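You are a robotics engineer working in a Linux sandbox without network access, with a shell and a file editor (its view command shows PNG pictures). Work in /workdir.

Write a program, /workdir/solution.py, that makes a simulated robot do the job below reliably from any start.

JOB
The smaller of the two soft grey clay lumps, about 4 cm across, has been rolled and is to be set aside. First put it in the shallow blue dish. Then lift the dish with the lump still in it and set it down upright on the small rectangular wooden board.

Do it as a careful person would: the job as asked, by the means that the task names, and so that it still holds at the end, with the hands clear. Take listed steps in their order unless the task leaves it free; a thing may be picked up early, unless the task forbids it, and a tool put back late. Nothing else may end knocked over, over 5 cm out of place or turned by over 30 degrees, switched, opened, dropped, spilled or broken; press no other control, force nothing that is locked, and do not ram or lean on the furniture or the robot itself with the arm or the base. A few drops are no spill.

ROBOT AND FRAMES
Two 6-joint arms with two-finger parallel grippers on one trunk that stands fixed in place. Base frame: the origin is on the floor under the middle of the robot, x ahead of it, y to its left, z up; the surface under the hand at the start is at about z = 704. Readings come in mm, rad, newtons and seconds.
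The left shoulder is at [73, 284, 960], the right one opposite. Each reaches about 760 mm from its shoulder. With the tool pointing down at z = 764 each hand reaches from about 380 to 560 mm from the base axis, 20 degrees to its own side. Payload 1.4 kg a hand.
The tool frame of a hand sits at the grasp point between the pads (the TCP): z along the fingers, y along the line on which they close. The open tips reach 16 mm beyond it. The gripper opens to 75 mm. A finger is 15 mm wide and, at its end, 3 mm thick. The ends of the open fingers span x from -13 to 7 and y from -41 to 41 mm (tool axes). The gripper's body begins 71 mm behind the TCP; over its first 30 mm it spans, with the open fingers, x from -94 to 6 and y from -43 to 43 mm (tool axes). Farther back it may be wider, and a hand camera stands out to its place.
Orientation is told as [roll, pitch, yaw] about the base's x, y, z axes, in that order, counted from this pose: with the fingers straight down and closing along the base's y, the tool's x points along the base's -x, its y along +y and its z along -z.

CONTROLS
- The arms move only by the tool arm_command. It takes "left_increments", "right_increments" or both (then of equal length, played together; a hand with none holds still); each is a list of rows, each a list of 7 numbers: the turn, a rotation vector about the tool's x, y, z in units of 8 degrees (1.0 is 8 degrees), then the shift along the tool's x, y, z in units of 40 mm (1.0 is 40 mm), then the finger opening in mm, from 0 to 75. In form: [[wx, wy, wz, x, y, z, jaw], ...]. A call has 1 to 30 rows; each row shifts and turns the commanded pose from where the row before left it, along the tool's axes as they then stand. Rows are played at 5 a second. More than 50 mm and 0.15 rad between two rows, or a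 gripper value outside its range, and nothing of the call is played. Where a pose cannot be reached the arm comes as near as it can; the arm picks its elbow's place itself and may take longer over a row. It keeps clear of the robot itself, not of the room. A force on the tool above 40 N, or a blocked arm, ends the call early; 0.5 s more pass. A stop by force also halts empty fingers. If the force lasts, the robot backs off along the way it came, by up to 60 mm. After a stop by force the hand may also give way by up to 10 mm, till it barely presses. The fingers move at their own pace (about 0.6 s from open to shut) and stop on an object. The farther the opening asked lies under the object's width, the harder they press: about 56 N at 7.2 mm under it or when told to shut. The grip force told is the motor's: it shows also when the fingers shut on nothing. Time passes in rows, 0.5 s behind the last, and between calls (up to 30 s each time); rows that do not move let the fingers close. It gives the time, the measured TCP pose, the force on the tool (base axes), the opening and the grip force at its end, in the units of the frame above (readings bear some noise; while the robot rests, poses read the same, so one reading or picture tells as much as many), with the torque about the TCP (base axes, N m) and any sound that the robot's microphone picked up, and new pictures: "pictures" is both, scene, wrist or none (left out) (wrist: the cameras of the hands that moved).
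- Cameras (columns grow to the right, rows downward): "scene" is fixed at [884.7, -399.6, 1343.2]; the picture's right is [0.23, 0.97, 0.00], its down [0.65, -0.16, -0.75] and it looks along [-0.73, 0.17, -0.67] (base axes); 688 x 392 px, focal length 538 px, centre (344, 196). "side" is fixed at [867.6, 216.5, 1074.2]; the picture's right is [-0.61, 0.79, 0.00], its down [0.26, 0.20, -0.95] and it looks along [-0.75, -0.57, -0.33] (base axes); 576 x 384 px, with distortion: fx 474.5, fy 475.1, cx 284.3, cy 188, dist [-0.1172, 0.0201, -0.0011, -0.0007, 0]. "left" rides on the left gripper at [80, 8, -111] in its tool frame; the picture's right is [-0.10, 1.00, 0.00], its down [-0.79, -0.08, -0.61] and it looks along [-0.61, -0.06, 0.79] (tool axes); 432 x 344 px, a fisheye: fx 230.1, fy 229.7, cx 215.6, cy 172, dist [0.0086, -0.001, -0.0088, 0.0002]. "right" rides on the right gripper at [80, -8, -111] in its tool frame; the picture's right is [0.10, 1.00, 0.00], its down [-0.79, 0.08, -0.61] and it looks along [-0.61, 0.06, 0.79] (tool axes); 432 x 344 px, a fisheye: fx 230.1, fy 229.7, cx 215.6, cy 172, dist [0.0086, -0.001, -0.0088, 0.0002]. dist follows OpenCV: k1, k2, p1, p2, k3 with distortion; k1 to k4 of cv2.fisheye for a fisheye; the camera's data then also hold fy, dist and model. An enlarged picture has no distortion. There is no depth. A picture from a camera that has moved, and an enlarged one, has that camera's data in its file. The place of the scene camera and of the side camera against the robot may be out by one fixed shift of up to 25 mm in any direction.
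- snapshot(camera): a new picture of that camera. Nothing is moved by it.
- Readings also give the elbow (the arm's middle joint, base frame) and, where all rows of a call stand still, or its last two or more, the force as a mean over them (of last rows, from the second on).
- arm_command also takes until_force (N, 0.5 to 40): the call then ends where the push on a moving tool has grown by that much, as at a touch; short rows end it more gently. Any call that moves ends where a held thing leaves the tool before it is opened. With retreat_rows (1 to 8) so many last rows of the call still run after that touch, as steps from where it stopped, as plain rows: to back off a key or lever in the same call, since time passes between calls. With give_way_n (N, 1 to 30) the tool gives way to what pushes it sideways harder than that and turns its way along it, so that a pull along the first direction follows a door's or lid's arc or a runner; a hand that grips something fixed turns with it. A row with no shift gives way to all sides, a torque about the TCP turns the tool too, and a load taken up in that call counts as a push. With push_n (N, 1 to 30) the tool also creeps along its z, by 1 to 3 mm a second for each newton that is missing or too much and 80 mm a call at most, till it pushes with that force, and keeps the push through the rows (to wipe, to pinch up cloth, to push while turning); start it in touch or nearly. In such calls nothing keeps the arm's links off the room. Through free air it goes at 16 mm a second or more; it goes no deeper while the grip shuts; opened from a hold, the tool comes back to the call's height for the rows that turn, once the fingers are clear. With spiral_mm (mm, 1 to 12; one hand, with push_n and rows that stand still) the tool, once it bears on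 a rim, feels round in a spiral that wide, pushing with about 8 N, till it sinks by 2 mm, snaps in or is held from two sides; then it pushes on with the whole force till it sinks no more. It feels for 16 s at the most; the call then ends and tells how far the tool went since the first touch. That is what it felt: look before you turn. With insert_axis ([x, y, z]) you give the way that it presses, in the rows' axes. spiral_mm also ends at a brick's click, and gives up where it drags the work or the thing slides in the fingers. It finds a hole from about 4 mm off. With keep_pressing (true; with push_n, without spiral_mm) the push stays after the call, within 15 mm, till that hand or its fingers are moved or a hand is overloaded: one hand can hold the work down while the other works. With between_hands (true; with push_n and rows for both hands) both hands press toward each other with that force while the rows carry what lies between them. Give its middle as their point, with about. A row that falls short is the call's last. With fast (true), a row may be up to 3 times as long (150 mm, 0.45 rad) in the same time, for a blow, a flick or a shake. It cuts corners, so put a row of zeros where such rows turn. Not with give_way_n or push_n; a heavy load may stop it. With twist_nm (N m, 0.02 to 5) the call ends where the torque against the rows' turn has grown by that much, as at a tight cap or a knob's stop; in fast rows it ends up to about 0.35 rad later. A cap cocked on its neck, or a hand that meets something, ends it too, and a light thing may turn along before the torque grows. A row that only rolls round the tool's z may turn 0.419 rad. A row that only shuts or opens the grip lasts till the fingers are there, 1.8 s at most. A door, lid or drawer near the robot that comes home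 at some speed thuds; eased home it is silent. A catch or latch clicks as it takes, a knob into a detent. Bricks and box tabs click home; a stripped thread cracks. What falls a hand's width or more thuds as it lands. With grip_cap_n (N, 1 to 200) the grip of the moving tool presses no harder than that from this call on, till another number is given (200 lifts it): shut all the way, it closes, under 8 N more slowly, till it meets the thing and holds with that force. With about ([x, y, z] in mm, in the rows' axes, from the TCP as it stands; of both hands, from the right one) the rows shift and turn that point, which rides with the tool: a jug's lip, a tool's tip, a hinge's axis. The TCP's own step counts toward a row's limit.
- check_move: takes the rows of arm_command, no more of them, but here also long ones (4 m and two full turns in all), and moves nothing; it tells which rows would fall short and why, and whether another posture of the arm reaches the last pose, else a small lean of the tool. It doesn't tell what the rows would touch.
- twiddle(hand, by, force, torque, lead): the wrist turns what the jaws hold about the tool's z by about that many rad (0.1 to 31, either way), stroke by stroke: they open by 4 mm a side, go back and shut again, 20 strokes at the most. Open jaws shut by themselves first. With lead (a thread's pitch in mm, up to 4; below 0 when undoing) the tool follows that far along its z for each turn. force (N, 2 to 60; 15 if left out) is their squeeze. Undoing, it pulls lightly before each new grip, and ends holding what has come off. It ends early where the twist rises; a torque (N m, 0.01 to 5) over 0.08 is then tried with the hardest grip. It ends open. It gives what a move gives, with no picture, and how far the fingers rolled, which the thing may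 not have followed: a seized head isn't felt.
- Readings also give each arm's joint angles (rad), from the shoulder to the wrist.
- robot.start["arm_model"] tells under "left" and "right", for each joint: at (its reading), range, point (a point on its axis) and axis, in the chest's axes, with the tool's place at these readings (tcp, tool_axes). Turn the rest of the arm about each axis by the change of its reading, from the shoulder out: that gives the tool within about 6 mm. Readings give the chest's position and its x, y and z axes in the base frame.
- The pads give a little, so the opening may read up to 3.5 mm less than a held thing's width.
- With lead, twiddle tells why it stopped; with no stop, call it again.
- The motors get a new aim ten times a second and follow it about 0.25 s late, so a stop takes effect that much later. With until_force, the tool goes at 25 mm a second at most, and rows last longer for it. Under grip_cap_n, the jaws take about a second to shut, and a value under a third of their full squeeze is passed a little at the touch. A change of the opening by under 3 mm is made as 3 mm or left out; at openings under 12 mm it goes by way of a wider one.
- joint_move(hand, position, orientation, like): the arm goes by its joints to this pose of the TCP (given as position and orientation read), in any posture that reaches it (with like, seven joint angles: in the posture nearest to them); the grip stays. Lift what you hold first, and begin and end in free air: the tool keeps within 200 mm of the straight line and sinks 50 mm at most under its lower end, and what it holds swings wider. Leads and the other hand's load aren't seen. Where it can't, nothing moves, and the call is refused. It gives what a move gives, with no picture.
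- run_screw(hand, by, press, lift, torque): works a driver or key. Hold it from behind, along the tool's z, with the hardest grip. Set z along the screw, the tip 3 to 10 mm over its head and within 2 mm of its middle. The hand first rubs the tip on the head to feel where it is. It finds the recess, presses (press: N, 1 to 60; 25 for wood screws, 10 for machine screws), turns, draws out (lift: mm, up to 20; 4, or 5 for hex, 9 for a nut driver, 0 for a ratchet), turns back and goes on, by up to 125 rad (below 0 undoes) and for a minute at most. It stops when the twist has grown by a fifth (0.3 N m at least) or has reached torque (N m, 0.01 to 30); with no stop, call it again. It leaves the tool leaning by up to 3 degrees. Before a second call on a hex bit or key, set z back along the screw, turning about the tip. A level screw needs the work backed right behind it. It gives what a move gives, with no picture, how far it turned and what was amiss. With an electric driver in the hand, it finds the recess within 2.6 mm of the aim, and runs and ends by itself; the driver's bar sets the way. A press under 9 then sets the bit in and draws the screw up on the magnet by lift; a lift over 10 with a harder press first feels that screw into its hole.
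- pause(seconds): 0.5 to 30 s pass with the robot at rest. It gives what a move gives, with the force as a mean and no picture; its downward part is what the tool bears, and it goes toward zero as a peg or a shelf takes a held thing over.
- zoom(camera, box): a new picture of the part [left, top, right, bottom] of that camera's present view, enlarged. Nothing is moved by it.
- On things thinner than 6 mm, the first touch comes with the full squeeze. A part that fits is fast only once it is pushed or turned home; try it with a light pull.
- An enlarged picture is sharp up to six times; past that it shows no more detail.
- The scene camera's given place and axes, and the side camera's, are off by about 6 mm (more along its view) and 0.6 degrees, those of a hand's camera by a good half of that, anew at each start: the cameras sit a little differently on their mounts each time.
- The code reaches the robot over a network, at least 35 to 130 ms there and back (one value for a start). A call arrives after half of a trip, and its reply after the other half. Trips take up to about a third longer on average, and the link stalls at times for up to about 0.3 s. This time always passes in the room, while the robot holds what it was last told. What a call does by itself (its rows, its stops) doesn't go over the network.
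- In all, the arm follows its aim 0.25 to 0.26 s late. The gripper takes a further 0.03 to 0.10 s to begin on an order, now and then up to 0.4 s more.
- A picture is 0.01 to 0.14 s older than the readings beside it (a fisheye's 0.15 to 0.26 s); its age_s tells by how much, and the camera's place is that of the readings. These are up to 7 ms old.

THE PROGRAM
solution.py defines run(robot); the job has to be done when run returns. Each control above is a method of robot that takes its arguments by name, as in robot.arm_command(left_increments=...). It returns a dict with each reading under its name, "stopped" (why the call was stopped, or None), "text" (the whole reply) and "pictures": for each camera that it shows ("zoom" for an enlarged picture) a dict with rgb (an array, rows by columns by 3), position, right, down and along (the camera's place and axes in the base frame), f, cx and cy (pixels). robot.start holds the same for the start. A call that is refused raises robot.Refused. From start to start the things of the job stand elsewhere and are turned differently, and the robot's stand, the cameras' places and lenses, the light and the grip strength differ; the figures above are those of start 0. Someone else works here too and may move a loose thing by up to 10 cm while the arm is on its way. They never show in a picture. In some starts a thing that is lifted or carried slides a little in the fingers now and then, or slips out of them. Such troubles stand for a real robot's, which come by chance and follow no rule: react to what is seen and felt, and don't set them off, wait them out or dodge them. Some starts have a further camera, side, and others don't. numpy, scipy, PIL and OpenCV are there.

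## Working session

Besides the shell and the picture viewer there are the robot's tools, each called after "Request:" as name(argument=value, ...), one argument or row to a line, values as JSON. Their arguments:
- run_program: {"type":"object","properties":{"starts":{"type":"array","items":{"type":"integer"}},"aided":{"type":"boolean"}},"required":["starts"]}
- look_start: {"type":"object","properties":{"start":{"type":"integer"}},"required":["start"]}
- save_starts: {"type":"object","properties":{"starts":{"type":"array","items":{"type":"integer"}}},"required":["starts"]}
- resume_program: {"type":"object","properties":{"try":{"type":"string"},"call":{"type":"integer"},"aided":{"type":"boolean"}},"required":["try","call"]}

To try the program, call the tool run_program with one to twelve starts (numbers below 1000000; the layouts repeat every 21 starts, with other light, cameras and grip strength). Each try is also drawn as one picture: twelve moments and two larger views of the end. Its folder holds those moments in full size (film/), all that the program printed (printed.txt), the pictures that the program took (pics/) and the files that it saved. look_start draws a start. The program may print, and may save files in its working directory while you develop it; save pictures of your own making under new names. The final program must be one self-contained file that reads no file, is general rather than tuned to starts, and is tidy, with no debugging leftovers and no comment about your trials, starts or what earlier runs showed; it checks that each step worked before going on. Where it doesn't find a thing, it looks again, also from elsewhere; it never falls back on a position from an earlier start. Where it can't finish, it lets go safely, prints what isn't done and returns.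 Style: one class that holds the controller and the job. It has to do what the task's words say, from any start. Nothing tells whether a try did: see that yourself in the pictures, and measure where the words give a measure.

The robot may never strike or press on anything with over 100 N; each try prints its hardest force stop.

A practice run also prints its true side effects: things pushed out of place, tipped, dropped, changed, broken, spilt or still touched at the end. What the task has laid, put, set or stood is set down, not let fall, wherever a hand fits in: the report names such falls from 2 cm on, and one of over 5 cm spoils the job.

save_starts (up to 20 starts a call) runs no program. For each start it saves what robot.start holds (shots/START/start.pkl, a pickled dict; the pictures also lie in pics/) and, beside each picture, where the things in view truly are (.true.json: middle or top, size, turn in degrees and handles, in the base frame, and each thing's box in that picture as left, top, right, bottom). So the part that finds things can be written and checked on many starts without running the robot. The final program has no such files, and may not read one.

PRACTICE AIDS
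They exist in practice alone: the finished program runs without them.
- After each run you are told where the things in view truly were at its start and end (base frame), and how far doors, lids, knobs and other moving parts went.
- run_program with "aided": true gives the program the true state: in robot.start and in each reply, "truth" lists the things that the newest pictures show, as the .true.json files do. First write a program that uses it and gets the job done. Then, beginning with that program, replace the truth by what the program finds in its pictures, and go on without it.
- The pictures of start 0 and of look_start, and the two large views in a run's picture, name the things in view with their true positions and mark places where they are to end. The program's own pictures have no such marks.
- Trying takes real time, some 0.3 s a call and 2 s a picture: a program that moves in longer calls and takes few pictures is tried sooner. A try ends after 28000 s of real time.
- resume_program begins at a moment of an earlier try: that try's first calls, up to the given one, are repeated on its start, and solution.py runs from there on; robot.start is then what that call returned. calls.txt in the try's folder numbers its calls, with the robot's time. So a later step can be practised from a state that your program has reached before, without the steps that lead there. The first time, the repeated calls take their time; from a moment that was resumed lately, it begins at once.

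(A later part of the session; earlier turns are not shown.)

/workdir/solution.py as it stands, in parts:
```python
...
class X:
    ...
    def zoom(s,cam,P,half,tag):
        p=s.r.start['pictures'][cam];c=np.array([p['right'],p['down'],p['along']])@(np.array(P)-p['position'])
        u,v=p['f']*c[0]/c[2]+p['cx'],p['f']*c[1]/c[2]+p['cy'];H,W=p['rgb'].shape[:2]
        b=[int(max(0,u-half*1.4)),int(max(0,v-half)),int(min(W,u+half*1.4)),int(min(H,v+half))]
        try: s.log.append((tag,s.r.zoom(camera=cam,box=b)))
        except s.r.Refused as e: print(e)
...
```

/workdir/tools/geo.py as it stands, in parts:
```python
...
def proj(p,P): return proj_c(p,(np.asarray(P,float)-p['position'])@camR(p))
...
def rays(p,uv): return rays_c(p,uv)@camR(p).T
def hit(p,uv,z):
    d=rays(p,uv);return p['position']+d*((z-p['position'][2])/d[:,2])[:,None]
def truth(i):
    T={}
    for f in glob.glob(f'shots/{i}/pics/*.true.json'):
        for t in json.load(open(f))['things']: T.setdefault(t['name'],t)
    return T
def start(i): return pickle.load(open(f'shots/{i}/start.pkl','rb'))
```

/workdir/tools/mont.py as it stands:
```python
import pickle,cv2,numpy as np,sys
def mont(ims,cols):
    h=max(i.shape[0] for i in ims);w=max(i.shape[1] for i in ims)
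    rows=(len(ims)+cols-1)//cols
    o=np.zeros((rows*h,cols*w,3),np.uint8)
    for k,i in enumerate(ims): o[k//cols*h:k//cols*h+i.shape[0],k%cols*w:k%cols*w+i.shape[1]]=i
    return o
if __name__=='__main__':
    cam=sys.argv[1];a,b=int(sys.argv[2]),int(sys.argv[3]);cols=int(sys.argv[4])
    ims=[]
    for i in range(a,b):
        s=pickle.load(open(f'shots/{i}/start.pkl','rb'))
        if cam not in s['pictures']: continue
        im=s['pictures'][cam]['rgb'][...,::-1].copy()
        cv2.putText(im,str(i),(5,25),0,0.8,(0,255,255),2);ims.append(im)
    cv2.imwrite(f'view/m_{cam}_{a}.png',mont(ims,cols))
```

```bash
cd /workdir; ls runs/003_start0 runs/003_start0/pics | head -80 | tr '\n' ' '; head -c 1500 runs/003_start0/printed.txt; python3 - <<'E'
import sys; sys.path.insert(0,'tools')
from geo import *
from mont import mont
L=pickle.load(open('runs/003_start0/log.pkl','rb'))
ims=[]
for t,r in L:
    if t[0]=='z':
        p=r['pictures']['zoom'];print(t,{k:(v if k!='rgb' else v.shape) for k,v in p.items()},list(r))
        ims.append(p['rgb'][...,::-1])
cv2.imwrite('view/a.png',mont([cv2.resize(i,(600,int(600*i.shape[0]/i.shape[1]))) for i in ims[:6]],3))
E
```

```text
runs/003_start0: calls.txt film film.png log.pkl pics printed.txt solution.py  runs/003_start0/pics: 000_left.json 000_left.png 000_right.json 000_right.png 000_scene.json 000_scene.png 000_side.json 000_side.png 001_zoom.json 001_zoom.png 002_zoom.json 002_zoom.png 003_zoom.json 003_zoom.png 005_right.json 005_right.png 007_zoom.json 007_zoom.png 008_right.json 008_right.png 009_right.json 009_right.png 010_right.json 010_right.png 011_right.json 011_right.png 013_right.json 013_right.png 014_right.json 014_right.png 015_right.json 015_right.png 017_right.json 017_right.png 019_right.json 019_right.png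 020_right.json 020_right.png 021_right.json 021_right.png 021_scene.json 021_scene.png 022_zoom.json 022_zoom.png 023_right.json 023_right.png 023_scene.json 023_scene.png 024_zoom.json 024_zoom.png 025_right.json 025_right.png 026_right.json 026_right.png 028_right.json 028_right.png 029_zoom.json 029_zoom.png 030_right.json 030_right.png 031_right.json 031_right.png 032_zoom.json 032_zoom.png 034_right.json 034_right.png 035_right.json 035_right.png park left cmd [300. 220. 950.] err [ 3.2  0.4 -2.8] rot [0.4 0.  0.2] F [3.3, -1.2, 1.0] w 74.9 0.0 None t 3.3
clock: 3.3
left_position: [303.2, 220.4, 947.2]
left_orientation: [0.007, 0.0, 0.003]
left_force: [3.3, -1.2, 1.0]
left_mean force: [3.5, -1.3, 0.25]
left_ft_torque: [0.05, -0.04, 0.05]
left_width: 74.9
left_gripper_force: 0.0
left_joint angles: [0.274, 0.108, 0.0, 1.841, 1.194, 1.578, 0.278]
left_elbow: [107.0, 287.0, 1222.0]
right_position: [319.5, -374.8, 932.6]
right_orientation: [0.0, -0.01, 0.01]
right_force: [-1.0, 0.4, -0.3]
right_mean force: [0.05, 0.31, 0.02]
right_ft_torque: [-0.02, -0.01, -0.01]
right_width: 74.9
right_gripper_force: 0.0
right_joint angles: [-0.241, 0.161, 0.0, 1.84, 1.131, 1.567, -0.251]
right_elbow: [120.1, -314.9, 1220.9]
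left joints allow a turn about the tool's z of: [2.443, -1.745]
chest position: [0.1, -0.3, 960.0]
chest axes: [[1.0, 0.0, 0.0], [0.0, 1.0, 0.0], [0.0, 0.0, 1.0]]
look right cmd [ 350. -280.  930.] err [-1.4 -0.2  0.5] rot [ 0.4 -0.5  0.2] F [-3.9, -0.8, -0.8] w 74.9 0.1 None t 5.2
still right cmd [ 350. -280.  930.] err [-1.4 -0.2  0.5] rot [ 0.4 -0.5  0.2] F [-3.5, -0.8, -1.2] w 74.9 0.1 None t 6.6
look2 right cmd [ 350. -280.  860.] err [1.8 0.4 3.5] rot [ 0.3 -0.7  0.1] F [0.0, -0.5, 1.3] w 74.9 0.1 None t 8.3
look3 right cmd [ 350. -280.  930.] err [-2.   0.2 -5.3] rot [0.3 0.7 0.1] F [0.2, 0.0, -1.9] w 74.9 0.1 None t 9.9
look4 right cmd [ 350. -220.  900.] err [1.5 0.5 3.8] rot [ 0.6 -0.6  0.1] F [-1.1, -1.5, 1zdish {'position': array([ 867.6,  216.5, 1074.2]), 'right': array([-0.6078,  0.7941,  0.    ]), 'down': array([ 0.2584,  0.1978, -0.9456]), 'along': array([-0.7509, -0.5748, -0.3254]), 'f': 2206.4, 'cx': 227.4, 'cy': -391.9, 'age_s': 0.038, 'rgb': (384, 576, 3)} ['stopped', 'text', '4.65 times; it has an f, cx and cy of its own', 'truth', 'pictures']
zdish2 {'position': array([ 884.7, -399.6, 1343.2]), 'right': array([0.2335, 0.9724, 0.    ]), 'down': array([ 0.6474, -0.1555, -0.7461]), 'along': array([-0.7255,  0.1742, -0.6658]), 'f': 2638.7, 'cx': -297.9, 'cy': -220.5, 'age_s': 0.034, 'rgb': (392, 688, 3)} ['stopped', 'text', '4.90 times; it has an f, cx and cy of its own', 'truth', 'pictures']
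zlump {'position': array([ 867.6,  216.5, 1074.2]), 'right': array([-0.6078,  0.7941,  0.    ]), 'down': array([ 0.2584,  0.1978, -0.9456]), 'along': array([-0.7509, -0.5748, -0.3254]), 'f': 3580.2, 'cx': -7.0, 'cy': -438.2, 'age_s': 0.048, 'rgb': (384, 576, 3)} ['stopped', 'text', '7.55 times; it has an f, cx and cy of its own', 'truth', 'pictures']
zfing {'position': array([ 267.2, -289.3, 1039.9]), 'right': array([-0.1004,  0.9949,  0.0072]), 'down': array([0.7813, 0.0743, 0.6196]), 'along': array([ 0.616 ,  0.0678, -0.7849]), 'f': 506.3, 'cx': 204.1, 'cy': 220.9, 'age_s': 0.242, 'rgb': (432, 432, 3)} ['stopped', 'text', '2.20 times; it has an f, cx and cy of its own', 'truth', 'pictures']
zhand {'position': array([ 867.6,  216.5, 1074.2]), 'right': array([-0.6078,  0.7941,  0.    ]), 'down': array([ 0.2584,  0.1978, -0.9456]), 'along': array([-0.7509, -0.5748, -0.3254]), 'f': 1503.8, 'cx': 156.6, 'cy': 130.6, 'age_s': 0.04, 'rgb': (384, 576, 3)} ['stopped', 'text', '3.17 times; it has an f, cx and cy of its own', 'truth', 'pictures']
zhand2 {'position': array([ 867.6,  216.5, 1074.2]), 'right': array([-0.6078,  0.7941,  0.    ]), 'down': array([ 0.2584,  0.1978, -0.9456]), 'along': array([-0.7509, -0.5748, -0.3254]), 'f': 1503.8, 'cx': 156.6, 'cy': 130.6, 'age_s': 0.048, 'rgb': (384, 576, 3)} ['stopped', 'text', '3.17 times; it has an f, cx and cy of its own', 'truth', 'pictures']
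zd {'position': array([356.2, -97.3, 906. ]), 'right': array([-0.0995,  0.995 ,  0.0033]), 'down': array([0.7789, 0.0757, 0.6226]), 'along': array([ 0.6192,  0.0646, -0.7826]), 'f': 479.9, 'cx': 204.0, 'cy': 297.3, 'age_s': 0.225, 'rgb': (432, 432, 3)} ['stopped', 'text', '2.09 times; it has an f, cx and cy of its own', 'truth', 'pictures']
zd {'position': array([ 353.5, -190.5,  920.4]), 'right': array([-0.0878,  0.9064,  0.4132]), 'down': array([ 0.7969, -0.1851,  0.5752]), 'along': array([ 0.5978,  0.3797, -0.706 ]), 'f': 479.9, 'cx': 204.0, 'cy': 297.3, 'age_s': 0.242, 'rgb': (432, 432, 3)} ['stopped', 'text', '2.09 times; it has an f, cx and cy of its own', 'truth', 'pictures']
```

View /workdir/view/a.png

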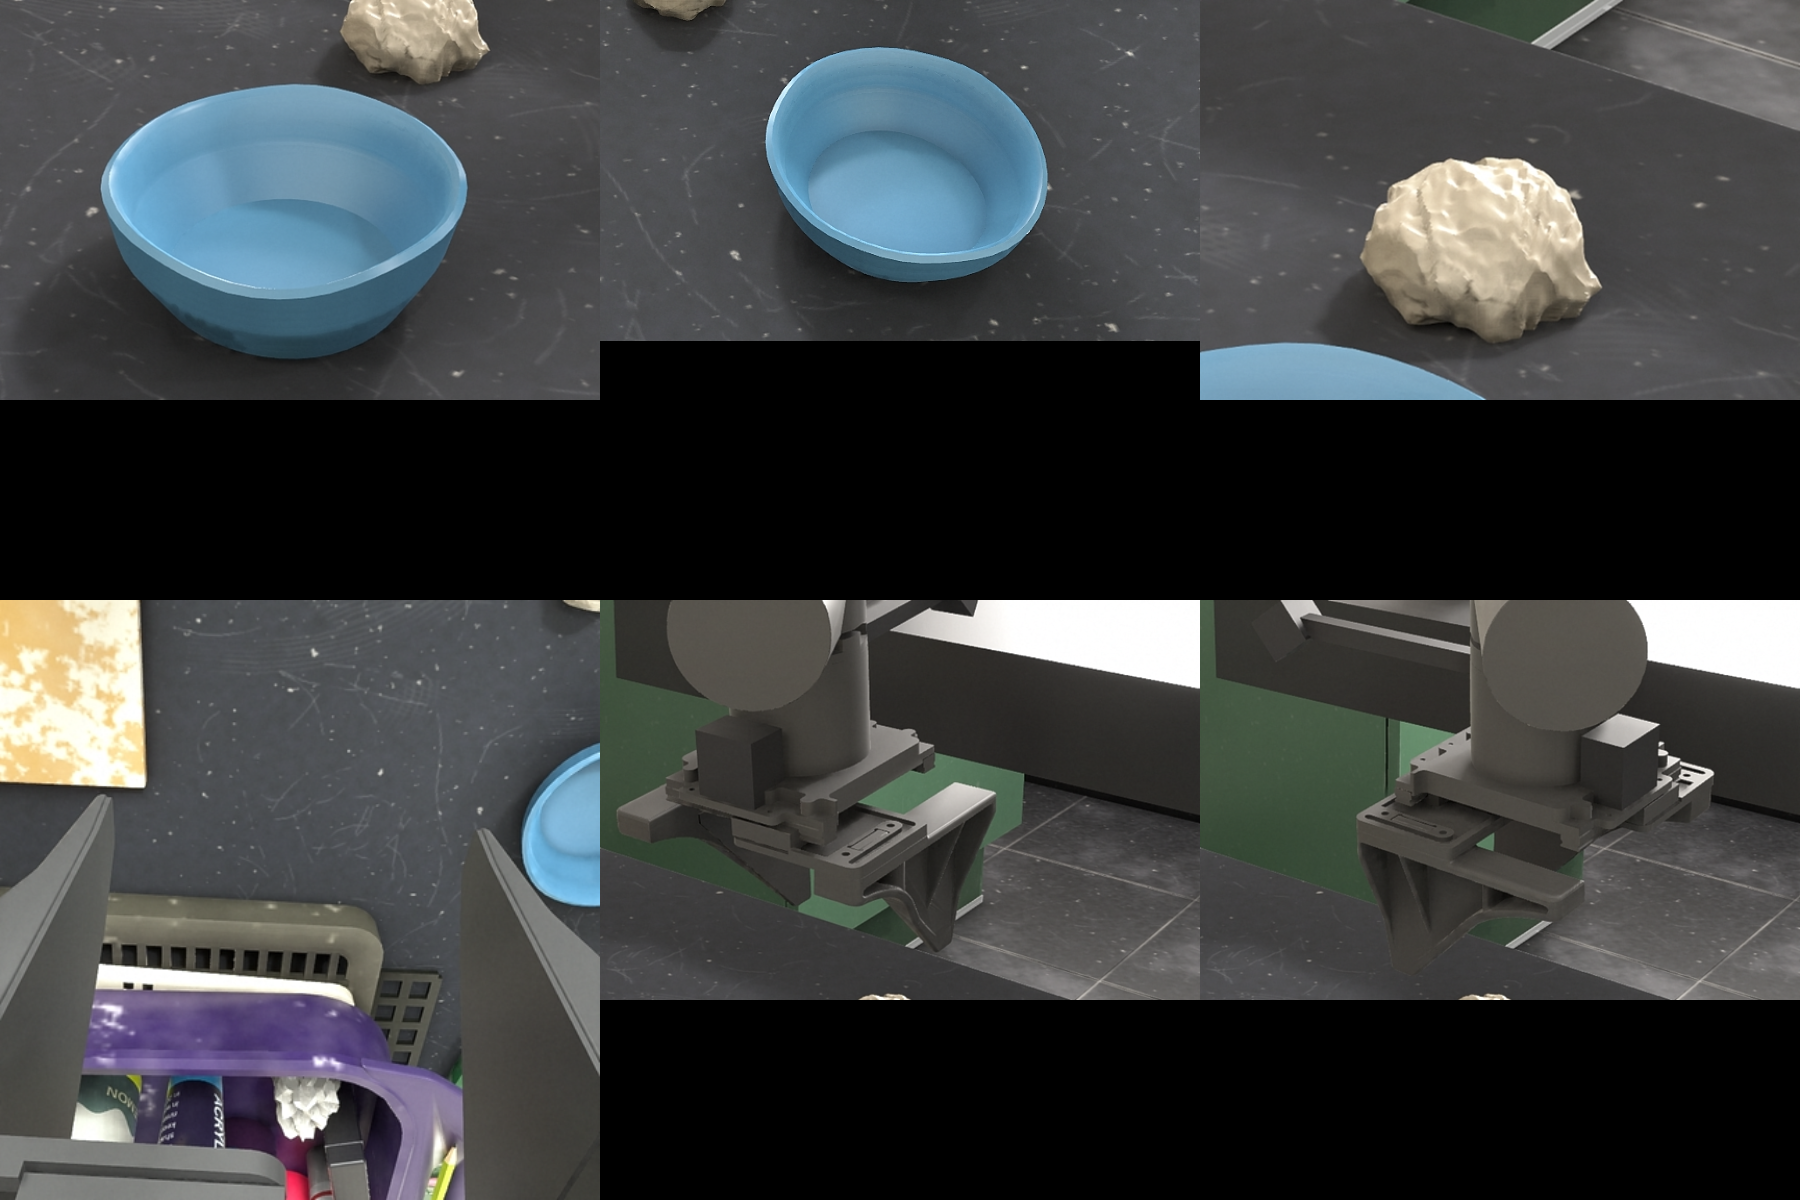

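```bash
cd /workdir; python3 - <<'E'
import sys; sys.path.insert(0,'tools')
from geo import *
from mont import mont
L=pickle.load(open('runs/003_start0/log.pkl','rb'))
D=dict(L)
ims=[]
a=np.linspace(0,2*np.pi,200)
for t in ('zdish','zdish2'):
    p=D[t]['pictures']['zoom'];im=p['rgb']
    f=im.astype(float);m=((f[...,2]-f[...,0])>25).astype(np.uint8)
    m=cv2.morphologyEx(m,cv2.MORPH_OPEN,np.ones((3,3)))
    c=max(cv2.findContours(m,0,1)[0],key=cv2.contourArea)[:,0].astype(float)
    P=hit(p,c,734)[:,:2];v=p['position'][:2]-P.mean(0);v/=np.linalg.norm(v)
    far=P[(P-P.mean(0))@v<15]
    s=least_squares(lambda x:np.linalg.norm(far-x[:2],axis=1)-x[2],[*P.mean(0),46]).x
    print(t,s)
    o=cv2.resize(im[...,::-1],None,fx=1.6,fy=1.6)
    for r,z,col in((47,734,(0,0,255)),(44,734,(0,0,255)),(28,708,(0,255,0)),(31,704,(255,0,255)),(38,720,(0,255,255))):
        q=proj(p,np.c_[s[0]+r*np.cos(a),s[1]+r*np.sin(a),z+0*a])*1.6
        for u in q[::2]: cv2.circle(o,tuple(np.int32(u)),1,col,-1)
    ims.append(o[50:600,100:850])
cv2.imwrite('view/a.png',mont(ims,2))
ims=[]
for t,r in L:
    if t in('look','yaw90','roll25','L830','L780','L780y','D830','D790','Droll','Droll2','Broll','Broll2'):
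        im=r['pictures']['right']['rgb'][...,::-1].copy();cv2.putText(im,t,(5,20),0,0.6,(0,255,255),1);ims.append(im[:280])
cv2.imwrite('view/b.png',mont(ims,4))
E
```

```text
zdish [449.9790892  -87.30243814  47.50467906]
zdish2 [436.42623249 -93.77634472  47.22718081]
```

View /workdir/view/a.png

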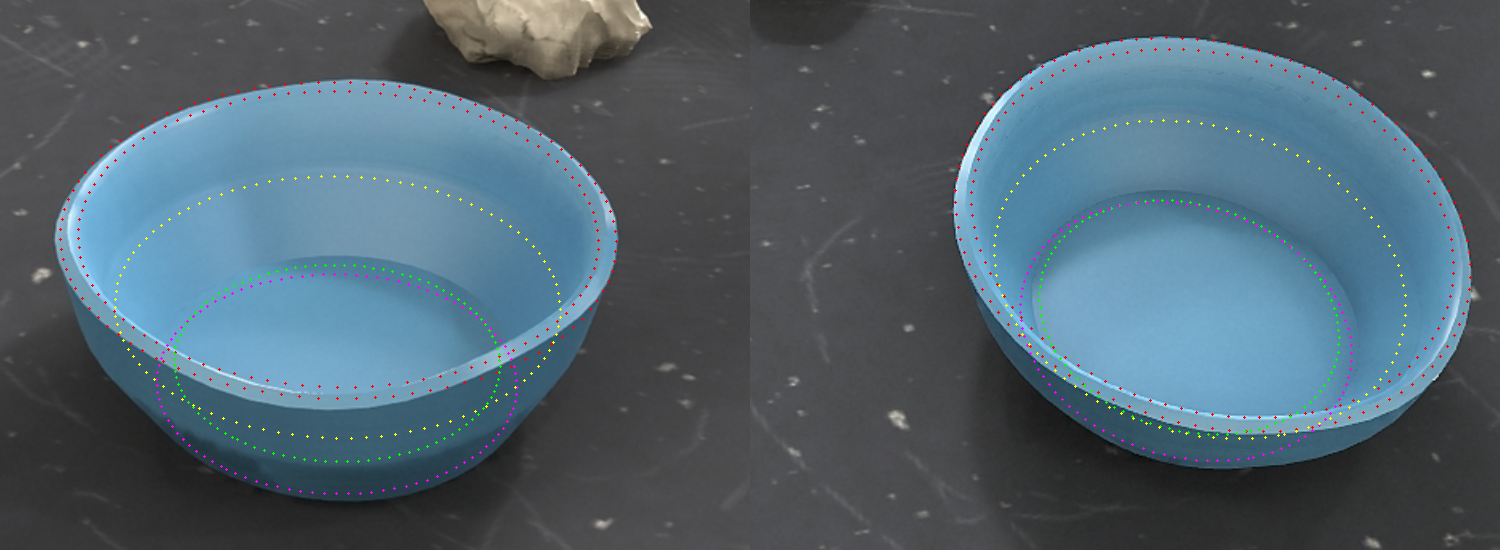

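View /workdir/view/b.png

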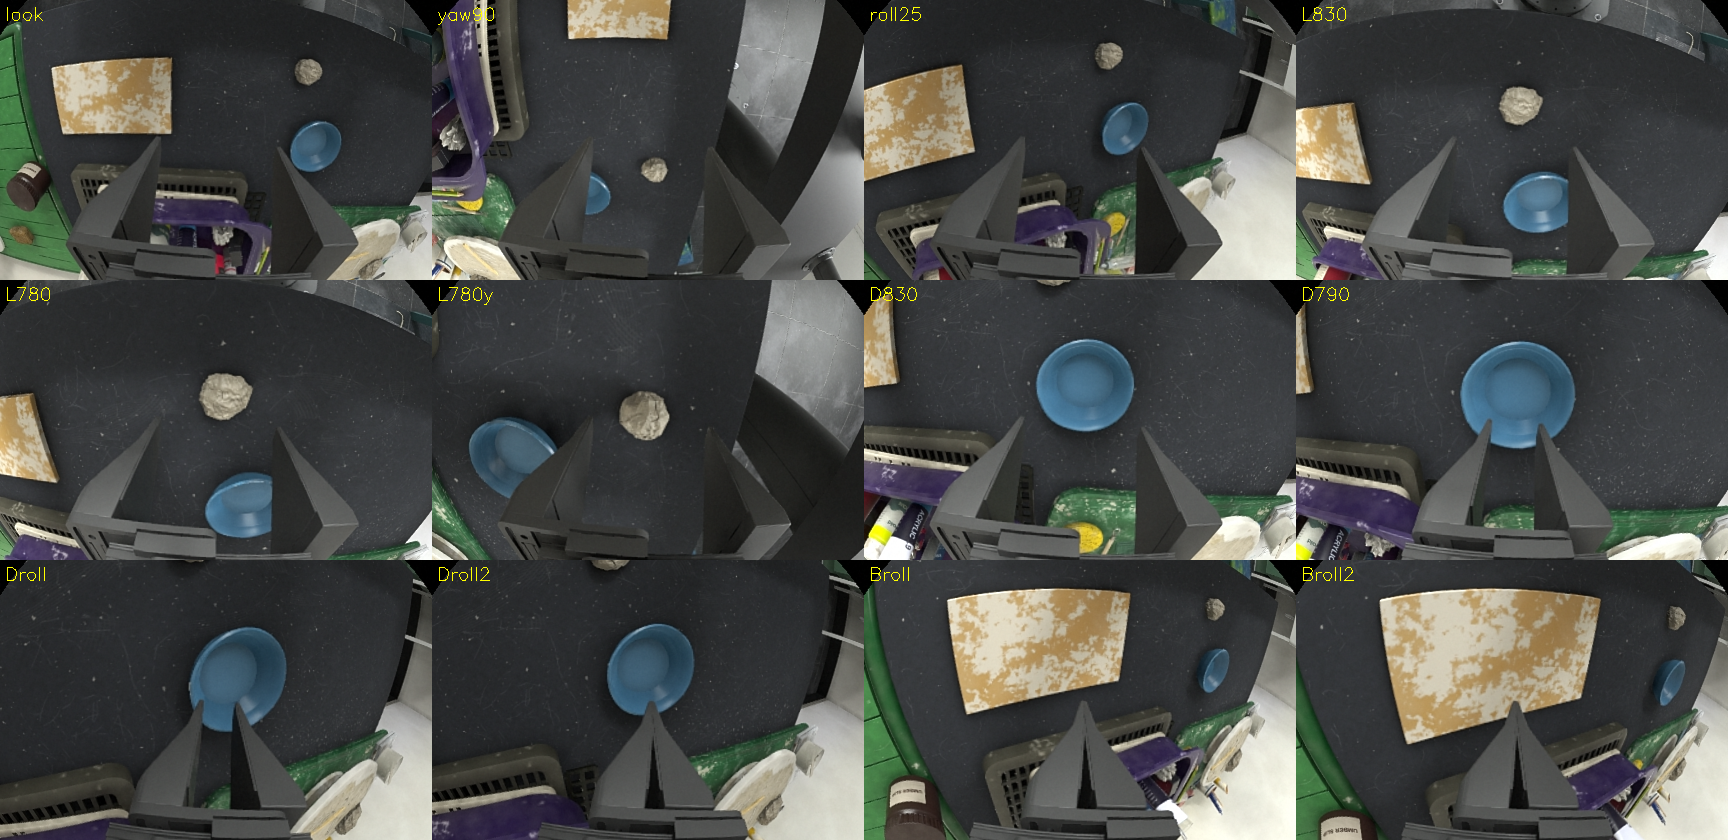

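```bash
cd /workdir
cat > tools/fit.py <<'E'
from geo import *
R0=np.diag([-1.,1,-1])
DISH=[(30,47),(26,45.8),(21,44),(16,42),(11,39),(5,35.2),(0,32)]
LUMP=[(3,17.5),(7,18.5),(12,18),(17,15.5),(21,12),(24,7.5),(26,3)]
def sd(kind,o,d,x,z0=704):
    out=[]
    for h,r in (DISH if kind=='dish' else LUMP if kind=='lump' else [(9,0),(4.5,0),(0,0)]):
        t=(z0+h-o[2])/d[:,2];q=o[:2]+d[:,:2]*t[:,None]-x[:2]
        if kind=='board':
            c,s=np.cos(x[2]),np.sin(x[2]);out.append(np.maximum(abs(q@[c,s])-100,abs(q@[-s,c])-60)/t)
        else: out.append((np.linalg.norm(q,axis=1)-r)/t)
    return np.min(out,0)
def outline(p,kind,P,up=3):
    f=cv2.resize(p['rgb'].astype(np.float32),None,fx=up,fy=up,interpolation=cv2.INTER_LINEAR)
    s=f[...,2]-f[...,0] if kind=='dish' else f[...,0]
    u=proj(p,P)*up
    H,W=s.shape
    if not(0<u[0]<W and 0<u[1]<H): return None
    bg=np.median(s[:H//2,W//4:3*W//4][f[:H//2,W//4:3*W//4].max(2)<90])
    thr=bg+(25 if kind=='dish' else 50 if kind=='board' else 35)
    m=(s>thr).astype(np.uint8)
    cs=[c for c in cv2.findContours(m,0,1)[0] if cv2.contourArea(c)>100*up*up]
    if not cs: return None
    c=max(cs,key=lambda c:cv2.pointPolygonTest(c,(float(u[0]),float(u[1])),True))
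    if cv2.pointPolygonTest(c,(float(u[0]),float(u[1])),True)<-15*up: return None
    h=cv2.convexHull(c);c=c[::3,0].astype(float)
    c=c[[cv2.pointPolygonTest(h,tuple(q),True)<2*up for q in c]]
    c=c[(c>2).all(1)&(c[:,0]<W-3)]
    return (c+.5)/up-.5
def tool(r,h='right'): return np.array(r[h+'_position']),Rot.from_euler('xyz',r[h+'_orientation']).as_matrix()@R0
def truepose(r,T,off=0.0):
    p=r['pictures']['right'];tp,tR=tool(r);obs=[]
    for k,n in(('board','small ware board'),('dish','blue pinch pot'),('lump','small clay lump')):
        c=outline(p,k,T[n]['centre'])
        if c is not None and len(c)>20: obs.append((k,rays(p,c-off),np.array([*T[n]['centre'][:2],np.pi/2])))
    def res(e):
        Q=Rot.from_rotvec(e[:3]).as_matrix();o=tp+e[3:]+Q@(p['position']-tp)
        return np.concatenate([sd(k,o,d@Q.T,x)*230*(0.4 if k=='lump' else 1) for k,d,x in obs]+[e[:3]*5,e[3:]*.03])
    s=least_squares(res,np.zeros(6),x_scale=[.01]*3+[1]*3,loss='soft_l1');s=least_squares(res,s.x,x_scale=[.01]*3+[1]*3,loss='cauchy',f_scale=.7)
    return s.x,np.median(abs(s.fun)),[k[0] for k,_,_ in obs]
E
python3 - <<'E'
import sys; sys.path.insert(0,'tools')
from fit import *
np.set_printoptions(suppress=True,linewidth=200)
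L=pickle.load(open('runs/003_start0/log.pkl','rb'));T=truth(0)
for t,r in L:
    if 'right' in r['pictures']:
        e,m,k=truepose(r,T);print(f'{t:8}',np.degrees(e[:3]).round(1),e[3:].round(1),round(m,2),''.join(k),np.round(r['right_joint angles'],2)[[0,1,3,4,5,6]])
E=[]
for i in range(40):
    e,m,k=truepose(start(i),truth(i));E.append([*np.degrees(e[:3]),*e[3:]])
    if i<14: print(i,np.degrees(e[:3]).round(1),e[3:].round(1),round(m,2),''.join(k))
print(np.mean(E,0).round(1),np.std(E,0).round(1),np.abs(E).max(0).round(1))
E
```

```text
start    [ 3.2  2.4 -1.3] [2.1 7.3 0.1] 0.24 bdl [-0.24  0.16  1.84  1.13  1.57 -0.25]
look     [ 2.   4.  -1.5] [4.  1.8 2. ] 0.24 bdl [0.06 0.24 1.75 1.14 1.56 0.05]
still    [ 2.   4.1 -1.5] [4.2 1.8 2. ] 0.24 bdl [0.06 0.24 1.75 1.14 1.56 0.05]
look2    [ 1.9  3.8 -1.6] [3.  0.7 1.2] 0.24 bdl [0.06 0.32 1.92 0.88 1.57 0.06]
look3    [ 2.   4.2 -1.6] [4.8 1.6 1.2] 0.26 bdl [0.06 0.26 1.75 1.14 1.57 0.06]
look4    [ 0.7  4.5 -1.8] [4.7 0.9 0.5] 0.26 bdl [0.23 0.3  1.78 1.05 1.56 0.23]
look5    [ 1.9  4.3 -1.4] [5.1 3.2 1.6] 0.26 bdl [0.06 0.26 1.75 1.14 1.57 0.06]
yaw45    [ 1.7  5.4 -1.6] [ 6.2 -0.6  1. ] 0.2 bdl [ 0.16  0.26  1.87  1.02  1.57 -0.62]
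yaw90    [ 0.2  2.9 -2.2] [-5.4  2.5  1.7] 0.48 dl [ 0.21  0.15  1.99  1.    1.57 -1.35]
yaw-45   [ 2.   6.1 -1.3] [11.3  4.8  2.4] 0.29 bd [-0.03  0.24  1.88  1.02  1.57  0.74]
roll25   [ 2.5  2.3 -1.3] [2.4 4.3 3.9] 0.22 bdl [-0.15  0.32  1.84  1.05  1.14 -0.16]
L830     [-0.8  4.9 -2. ] [ 7.1 -4.1 -0.2] 0.42 bdl [0.52 0.41 1.95 0.78 1.57 0.51]
L780     [ 0.1  3.2 -0.9] [ 6.9 -8.  -5. ] 0.62 dl [0.52 0.52 2.   0.61 1.57 0.51]
L780y    [-1.3 -0.1 -3.6] [ -1.   -3.3 -15.3] 0.48 dl [ 0.69  0.51  2.05  0.59  1.57 -0.87]
L830b    [-0.7  3.1 -1.6] [ 5.6 -2.9 -5.5] 0.48 bdl [0.52 0.43 1.93 0.78 1.57 0.51]
D830     [2.2 5.2 0. ] [  7.1 -11.4  -6. ] 0.3 d [0.46 0.86 1.18 1.09 1.57 0.46]
D790     [2.4 5.  0.1] [  6.1 -11.1  -4. ] 0.3 d [0.46 0.92 1.22 0.99 1.57 0.46]
Droll    [ 1.9  4.5 -0.5] [ 5.9 -3.2 -3.1] 0.26 d [0.22 0.81 1.57 0.68 1.16 0.24]
Droll2   [ 1.9  4.1 -0.5] [ 5.6 -2.6 -4.8] 0.21 d [0.22 0.73 1.53 0.79 1.15 0.24]
Broll    [ 4.2  1.8 -1.7] [10.5  8.5  6.6] 0.17 bdl [-0.61  0.83  1.3   1.25  1.21 -0.65]
Broll2   [ 4.3  1.9 -1.8] [10.6  8.4  6.6] 0.17 bd [-0.61  0.94  1.36  1.09  1.21 -0.65]
0 [ 3.2  2.4 -1.3] [2.1 7.3 0.1] 0.24 bdl
1 [-0.8 -0.   1. ] [0.6 2.7 2.2] 0.21 bdl
2 [0.2 3.  3.8] [1.1 4.  4.9] 0.23 bdl
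3 [-1.5  0.3  1.1] [-4.2  5.9  3.5] 0.22 bdl
4 [-0.4 -3.8 -3.8] [-2.5  8.6 -1.7] 0.28 bdl
5 [ 1.1  3.9 -0.2] [ 4.9  9.5 -0.2] 0.21 bdl
6 [-0.4 -5.2  0.3] [-6.6  0.9 -4.4] 0.28 bdl
7 [-1.4 -2.3  1.2] [ 0.9  4.4 -4.9] 0.29 bdl
8 [-0.2  0.7 -1.9] [-7.5  5.1 -0.6] 0.3 bdl
9 [-1.3 -0.  -1.9] [-6.3  3.7  3.6] 0.2 bdl
10 [ 0.1 -0.2  3. ] [-0.1  3.9 -2.9] 0.24 bdl
11 [-1.   0.6 -2.3] [-2.8  0.8 -2.6] 0.2 bdl
12 [-0.   3.3  2.1] [-7.6 -4.8 -1.3] 0.21 bdl
13 [-2.3  2.9 -4.6] [-5.2  5.9  0.4] 0.26 bdl
[-0.8 -0.8 -0.2 -3.3  3.2 -1.1] [1.5 2.8 2.6 5.  4.  3.8] [ 3.7  6.9  5.2 15.5 10.1 10.3]
```

```bash
cd /workdir; cat > solution.py <<'E'
import numpy as np, pickle
from scipy.spatial.transform import Rotation as Rot
R0=np.diag([-1.,1,-1])
def ori(r,p,y): return Rot.from_euler('xyz',[r,p,y],degrees=True).as_matrix()@R0
class X:
    def __init__(s,robot):
        s.r=robot; s.last=robot.start; s.log=[('start',robot.start)]
        s.cmd={h:s.pose(h) for h in('left','right')}; s.jaw={'left':75,'right':75}
    def pose(s,h): return np.array(s.last[h+'_position']),Rot.from_euler('xyz',s.last[h+'_orientation']).as_matrix()@R0
    def rows(s,h,p,R,jaw,step=30):
        p0,Ra=s.cmd[h];w=Rot.from_matrix(Ra.T@R).as_rotvec()
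        n=int(max(1,np.ceil(np.linalg.norm(p-p0)/step),np.ceil(np.linalg.norm(w)/0.12)))
        return [[*(w/n/np.radians(8)),*((Ra@Rot.from_rotvec(w*k/n).as_matrix()).T@(p-p0)/n/40),jaw] for k in range(n)]
    def go(s,h,p,R,jaw=None,pics='wrist',tag='',step=30,**kw):
        p=np.array(p,float)
        if jaw is not None: s.jaw[h]=jaw
        rows=s.rows(h,p,R,s.jaw[h],step)+[[0]*6+[s.jaw[h]]]*2
        t=s.r.check_move(**{h+'_increments':rows})['text']
        if 'fall short' in t: print(tag,t); return
        s.last=s.r.arm_command(**{h+'_increments':rows},pictures=pics,**kw)
        s.cmd[h]=(p,R);q,Q=s.pose(h)
        s.log.append((tag,s.last))
        if tag=='park': print(t)
def run(robot):
    x=X(robot);T={t['name']:t for t in robot.start['truth']}
    L=np.array(T['small clay lump']['centre']);D=np.array(T['blue pinch pot']['centre']);B=np.array(T['small ware board']['centre'])
    x.go('left',[300,220,950],ori(0,0,0),tag='park',pics='none')
    x.go('right',[B[0],B[1]+120,920],ori(0,0,0),tag='look')
    x.go('right',[B[0]-40,B[1],800],ori(0,0,0),tag='fingers')
    x.go('right',[B[0]+20,B[1]+45,800],ori(-20,-15,0),tag='a')
    x.go('right',[B[0]+20,B[1]+45,760],ori(-20,-15,0),tag='b')
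    x.go('right',[B[0]+20,B[1]-45,800],ori(20,-15,0),tag='c')
    x.go('right',[B[0]+40,B[1]+60,820],ori(0,0,60),tag='d')
    x.go('right',[B[0]+20,B[1]-20,820],ori(0,0,-60),tag='e')
    x.go('right',[L[0]+30,L[1]-50,860],ori(0,0,20),tag='f')
    x.go('right',[L[0]+30,L[1]-50,790],ori(0,-10,0),tag='g')
    x.go('right',[D[0],D[1],900],ori(-20,-15,25),tag='h')
    x.go('right',[D[0],D[1]+30,800],ori(-20,-15,25),tag='i')
    x.go('right',[D[0],D[1],820],ori(0,-15,25),tag='j')
    x.go('right',[D[0],D[1],860],ori(-35,0,0),tag='k')
    x.go('right',[B[0],B[1]+120,920],ori(0,0,0),tag='look')
    pickle.dump(x.log,open('log.pkl','wb'))
E
```

```text
(no output)
```

Request:
run_program(
  starts=[4,6,12,13],
  aided=true,
)

```text
start 4: the program ran to its end; ended at 35 s after 29 calls; force stops 0; side effects: none; picture: runs/004_start4/film.png
truly, at the start (base frame, mm): small clay lump middle [365.0, -181.0, 714.0]; blue pinch pot middle [462.0, -180.0, 720.0], turned -71.0 degrees; small ware board middle [425.0, -478.0, 708.0], turned -90.0 degrees; crimson paint cap middle [640.0, -493.0, 894.0], turned -90.0 degrees; blue paint tube middle [640.0, -356.0, 813.0], turned -98.0 degrees; neon yellow paint cap middle [672.0, -417.0, 854.0], turned -90.0 degrees; crimson paint bottle middle [640.0, -493.0, 821.0], turned -90.0 degrees; blue tube's cap middle [640.0, -356.0, 752.0], turned -98.0 degrees; white tissue ball middle [645.0, -292.0, 770.0], turned -90.0 degrees; neon yellow paint bottle middle [672.0, -417.0, 800.0], turned -90.0 degrees
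truly, at the end (base frame, mm): small clay lump middle [365.0, -181.0, 714.0]; blue pinch pot middle [465.0, -126.0, 720.0], turned -70.0 degrees; small ware board middle [425.0, -478.0, 708.0], turned -90.0 degrees; blue paint tube middle [640.0, -356.0, 813.0], turned -98.0 degrees; crimson paint cap middle [640.0, -493.0, 894.0], turned -90.0 degrees; neon yellow paint cap middle [672.0, -417.0, 854.0], turned -90.0 degrees; blue tube's cap middle [640.0, -356.0, 752.0], turned -98.0 degrees; crimson paint bottle middle [640.0, -493.0, 821.0], turned -90.0 degrees; white tissue ball middle [645.0, -292.0, 770.0], turned -90.0 degrees; neon yellow paint bottle middle [672.0, -417.0, 800.0], turned -90.0 degrees; fixative spray button middle [712.0, -494.0, 902.0], slid to -0.0 (shut 0.0, open 3.0); dark purple paint cap middle [735.0, -330.0, 845.0], turned -90.0 degrees; black pastel box middle [698.0, -263.0, 770.0], turned -78.0 degrees; purple paint caddy middle [714.0, -361.0, 768.0], turned -90.0 degrees; fixative spray middle [712.0, -494.0, 814.0], turned -98.0 degrees; dark purple paint bottle middle [735.0, -330.0, 794.0], turned -90.0 degrees
truly, parts that move: fixative spray button slides from 0 (shut) to 3 (open) mm: -0 at the start, -0 to -0 on the way, -0 at the end
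every row is in reach
k right hand would fall short: row 7 (row 7: joint 4 at its end (1 is at the shoulder); short by 3.0 mm and 0.052 rad; no clear posture reaches the last pose from here; it does with the tool turned by [0.262, 0.0, 0.0] rad about the base axes)

start 6: the program ran to its end; ended at 36 s after 29 calls; force stops 0; side effects: none; picture: runs/004_start6/film.png
truly, at the start (base frame, mm): small clay lump middle [315.0, -131.0, 714.0]; blue pinch pot middle [383.0, -44.0, 720.0], turned 57.0 degrees; small ware board middle [375.0, -401.0, 708.0], turned -90.0 degrees; blue paint tube middle [590.0, -306.0, 813.0], turned -98.0 degrees; crimson paint cap middle [590.0, -443.0, 894.0], turned -90.0 degrees; neon yellow paint cap middle [622.0, -367.0, 854.0], turned -90.0 degrees; white tissue ball middle [595.0, -242.0, 770.0], turned -90.0 degrees; crimson paint bottle middle [590.0, -443.0, 821.0], turned -90.0 degrees; neon yellow paint bottle middle [622.0, -367.0, 800.0], turned -90.0 degrees; fixative spray button middle [662.0, -444.0, 902.0], slid to -0.0 (shut 0.0, open 3.0); dark purple paint cap middle [685.0, -280.0, 845.0], turned -90.0 degrees; black pastel box middle [648.0, -213.0, 770.0], turned -78.0 degrees; purple paint caddy middle [664.0, -311.0, 768.0], turned -90.0 degrees; lime pencil middle [665.0, -160.0, 803.0], turned 0.0 degrees
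truly, at the end (base frame, mm): small clay lump middle [315.0, -131.0, 714.0]; blue pinch pot middle [383.0, -44.0, 720.0], turned 57.0 degrees; small ware board middle [375.0, -401.0, 708.0], turned -90.0 degrees; blue paint tube middle [590.0, -306.0, 813.0], turned -98.0 degrees; neon yellow paint cap middle [622.0, -367.0, 854.0], turned -90.0 degrees; white tissue ball middle [595.0, -242.0, 770.0], turned -90.0 degrees; crimson paint cap middle [590.0, -443.0, 894.0], turned -90.0 degrees; crimson paint bottle middle [590.0, -443.0, 821.0], turned -90.0 degrees; neon yellow paint bottle middle [622.0, -367.0, 800.0], turned -90.0 degrees; black pastel box middle [648.0, -213.0, 770.0], turned -78.0 degrees; dark purple paint cap middle [685.0, -280.0, 845.0], turned -90.0 degrees; purple paint caddy middle [664.0, -311.0, 768.0], turned -90.0 degrees; fixative spray button middle [662.0, -444.0, 902.0], slid to -0.0 (shut 0.0, open 3.0); dark purple paint bottle middle [685.0, -280.0, 794.0], turned -90.0 degrees; lime pencil middle [665.0, -160.0, 803.0], turned 0.0 degrees; glue cap middle [698.0, -218.0, 825.0], turned -90.0 degrees
truly, parts that move: fixative spray button slides from 0 (shut) to 3 (open) mm: -0 at the start, -0 to -0 on the way, -0 at the end; turntable plate turns from 0 (shut) to 360 (open) degrees: -0 at the start, -0 to -0 on the way, -0 at the end
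every row is in reach
k right hand would fall short: row 6, 7 (row 6: joint 4 at its end (1 is at the shoulder); short by 4.0 mm and 0.07 rad; no clear posture reaches the last pose from here; it does with the tool turned by [0.262, 0.0, 0.0] rad about the base axes)

start 12: the program ran to its end; ended at 32 s after 27 calls; force stops 0; side effects: none; picture: runs/004_start12/film.png
truly, at the start (base frame, mm): small clay lump middle [315.0, -81.0, 714.0]; blue pinch pot middle [450.0, 33.0, 720.0], turned 94.0 degrees; small ware board middle [375.0, -336.0, 708.0], turned -90.0 degrees; blue paint tube middle [590.0, -256.0, 813.0], turned -98.0 degrees; crimson paint cap middle [590.0, -393.0, 894.0], turned -90.0 degrees; neon yellow paint cap middle [622.0, -317.0, 854.0], turned -90.0 degrees; white tissue ball middle [595.0, -192.0, 770.0], turned -90.0 degrees; crimson paint bottle middle [590.0, -393.0, 821.0], turned -90.0 degrees; blue tube's cap middle [590.0, -256.0, 752.0], turned -98.0 degrees; neon yellow paint bottle middle [622.0, -317.0, 800.0], turned -90.0 degrees; lime pencil middle [665.0, -110.0, 803.0], turned 0.0 degrees; fixative spray button middle [662.0, -394.0, 902.0], slid to -0.0 (shut 0.0, open 3.0); dark purple paint cap middle [685.0, -230.0, 845.0], turned -90.0 degrees; black pastel box middle [648.0, -163.0, 770.0], turned -78.0 degrees; round yellow sponge middle [690.0, -28.0, 728.0]; purple paint caddy middle [664.0, -261.0, 768.0], turned -90.0 degrees
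truly, at the end (base frame, mm): small clay lump middle [315.0, -81.0, 714.0]; blue pinch pot middle [450.0, 33.0, 720.0], turned 94.0 degrees; small ware board middle [409.0, -286.0, 708.0], turned -91.0 degrees; blue paint tube middle [590.0, -256.0, 813.0], turned -98.0 degrees; white tissue ball middle [595.0, -192.0, 770.0], turned -90.0 degrees; neon yellow paint cap middle [622.0, -317.0, 854.0], turned -90.0 degrees; crimson paint cap middle [590.0, -393.0, 894.0], turned -90.0 degrees; blue tube's cap middle [590.0, -256.0, 752.0], turned -98.0 degrees; neon yellow paint bottle middle [622.0, -317.0, 800.0], turned -90.0 degrees; crimson paint bottle middle [590.0, -393.0, 821.0], turned -90.0 degrees; black pastel box middle [648.0, -163.0, 770.0], turned -78.0 degrees; dark purple paint cap middle [685.0, -230.0, 845.0], turned -90.0 degrees; purple paint caddy middle [664.0, -261.0, 768.0], turned -90.0 degrees; lime pencil middle [665.0, -110.0, 803.0], turned 0.0 degrees; fixative spray button middle [662.0, -394.0, 902.0], slid to -0.0 (shut 0.0, open 3.0); dark purple paint bottle middle [685.0, -230.0, 794.0], turned -90.0 degrees
truly, parts that move: fixative spray button slides from 0 (shut) to 3 (open) mm: -0 at the start, -0 to -0 on the way, -0 at the end; turntable plate turns from 0 (shut) to 360 (open) degrees: -0 at the start, -0 to -0 on the way, -0 at the end
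every row is in reach
h right hand would fall short: row 8 (row 8: joint 4 at its end (1 is at the shoulder); short by 18.0 mm and 0.035 rad; no clear posture reaches the last pose from here; it does with the tool turned by [0.227, 0.105, 0.07] rad about the base axes)
i right hand would fall short: row 8 (row 8: the arm can't take that pose from this posture; short by 16.0 mm and 0.035 rad; no clear posture reaches the last pose from here; it does with the tool turned by [0.227, 0.105, 0.07] rad about the base axes)
k right hand would fall short: row 2, 3, 4, 5, 6, 7 (row 2: the arm can't take that pose from this posture; short by 3.0 mm and 0.052 rad; no clear posture reaches the last pose from here)

start 13: the program ran to its end; ended at 36 s after 29 calls; force stops 0; side effects: none; picture: runs/004_start13/film.png
truly, at the start (base frame, mm): small clay lump middle [315.0, -181.0, 714.0]; blue pinch pot middle [492.0, -103.0, 720.0], turned -97.0 degrees; small ware board middle [375.0, -419.0, 708.0], turned -90.0 degrees; crimson paint cap middle [590.0, -493.0, 894.0], turned -90.0 degrees; blue paint tube middle [590.0, -356.0, 813.0], turned -98.0 degrees; neon yellow paint cap middle [622.0, -417.0, 854.0], turned -90.0 degrees; crimson paint bottle middle [590.0, -493.0, 821.0], turned -90.0 degrees; blue tube's cap middle [590.0, -356.0, 752.0], turned -98.0 degrees; white tissue ball middle [595.0, -292.0, 770.0], turned -90.0 degrees; neon yellow paint bottle middle [622.0, -417.0, 800.0], turned -90.0 degrees; fixative spray button middle [662.0, -494.0, 902.0], slid to -0.0 (shut 0.0, open 3.0); dark purple paint cap middle [685.0, -330.0, 845.0], turned -90.0 degrees; fixative spray middle [662.0, -494.0, 814.0], turned -98.0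 degrees; black pastel box middle [648.0, -263.0, 770.0], turned -78.0 degrees; purple paint caddy middle [664.0, -361.0, 768.0], turned -90.0 degrees; cream slotted lid middle [658.0, -403.0, 732.0], turned -95.0 degrees
truly, at the end (base frame, mm): small clay lump middle [315.0, -181.0, 714.0]; blue pinch pot middle [492.0, -103.0, 720.0], turned -97.0 degrees; small ware board middle [318.0, -352.0, 708.0], turned -91.0 degrees; blue paint tube middle [590.0, -356.0, 813.0], turned -98.0 degrees; white tissue ball middle [595.0, -292.0, 770.0], turned -90.0 degrees; blue tube's cap middle [590.0, -356.0, 752.0], turned -98.0 degrees; neon yellow paint cap middle [622.0, -417.0, 854.0], turned -90.0 degrees; crimson paint cap middle [590.0, -493.0, 894.0], turned -90.0 degrees; neon yellow paint bottle middle [622.0, -417.0, 800.0], turned -90.0 degrees; crimson paint bottle middle [590.0, -493.0, 821.0], turned -90.0 degrees; black pastel box middle [648.0, -263.0, 770.0], turned -78.0 degrees; dark purple paint cap middle [685.0, -330.0, 845.0], turned -90.0 degrees; lime pencil middle [665.0, -210.0, 803.0], turned 0.0 degrees; purple paint caddy middle [664.0, -361.0, 768.0], turned -90.0 degrees; glue cap middle [698.0, -268.0, 825.0], turned -90.0 degrees; dark purple paint bottle middle [685.0, -330.0, 794.0], turned -90.0 degrees
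truly, parts that move: fixative spray button slides from 0 (shut) to 3 (open) mm: -0 at the start, -0 to -0 on the way, -0 at the end; turntable plate turns from 0 (shut) to 360 (open) degrees: -0 at the start, -0 to -0 on the way, -0 at the end
every row is in reach
k right hand would fall short: row 5, 6, 7 (row 5: joint 4 at its end (1 is at the shoulder); short by 5.0 mm and 0.105 rad; no clear posture reaches the last pose from here; it does with the tool turned by [0.367, -0.297, 0.209] rad about the base axes)
```

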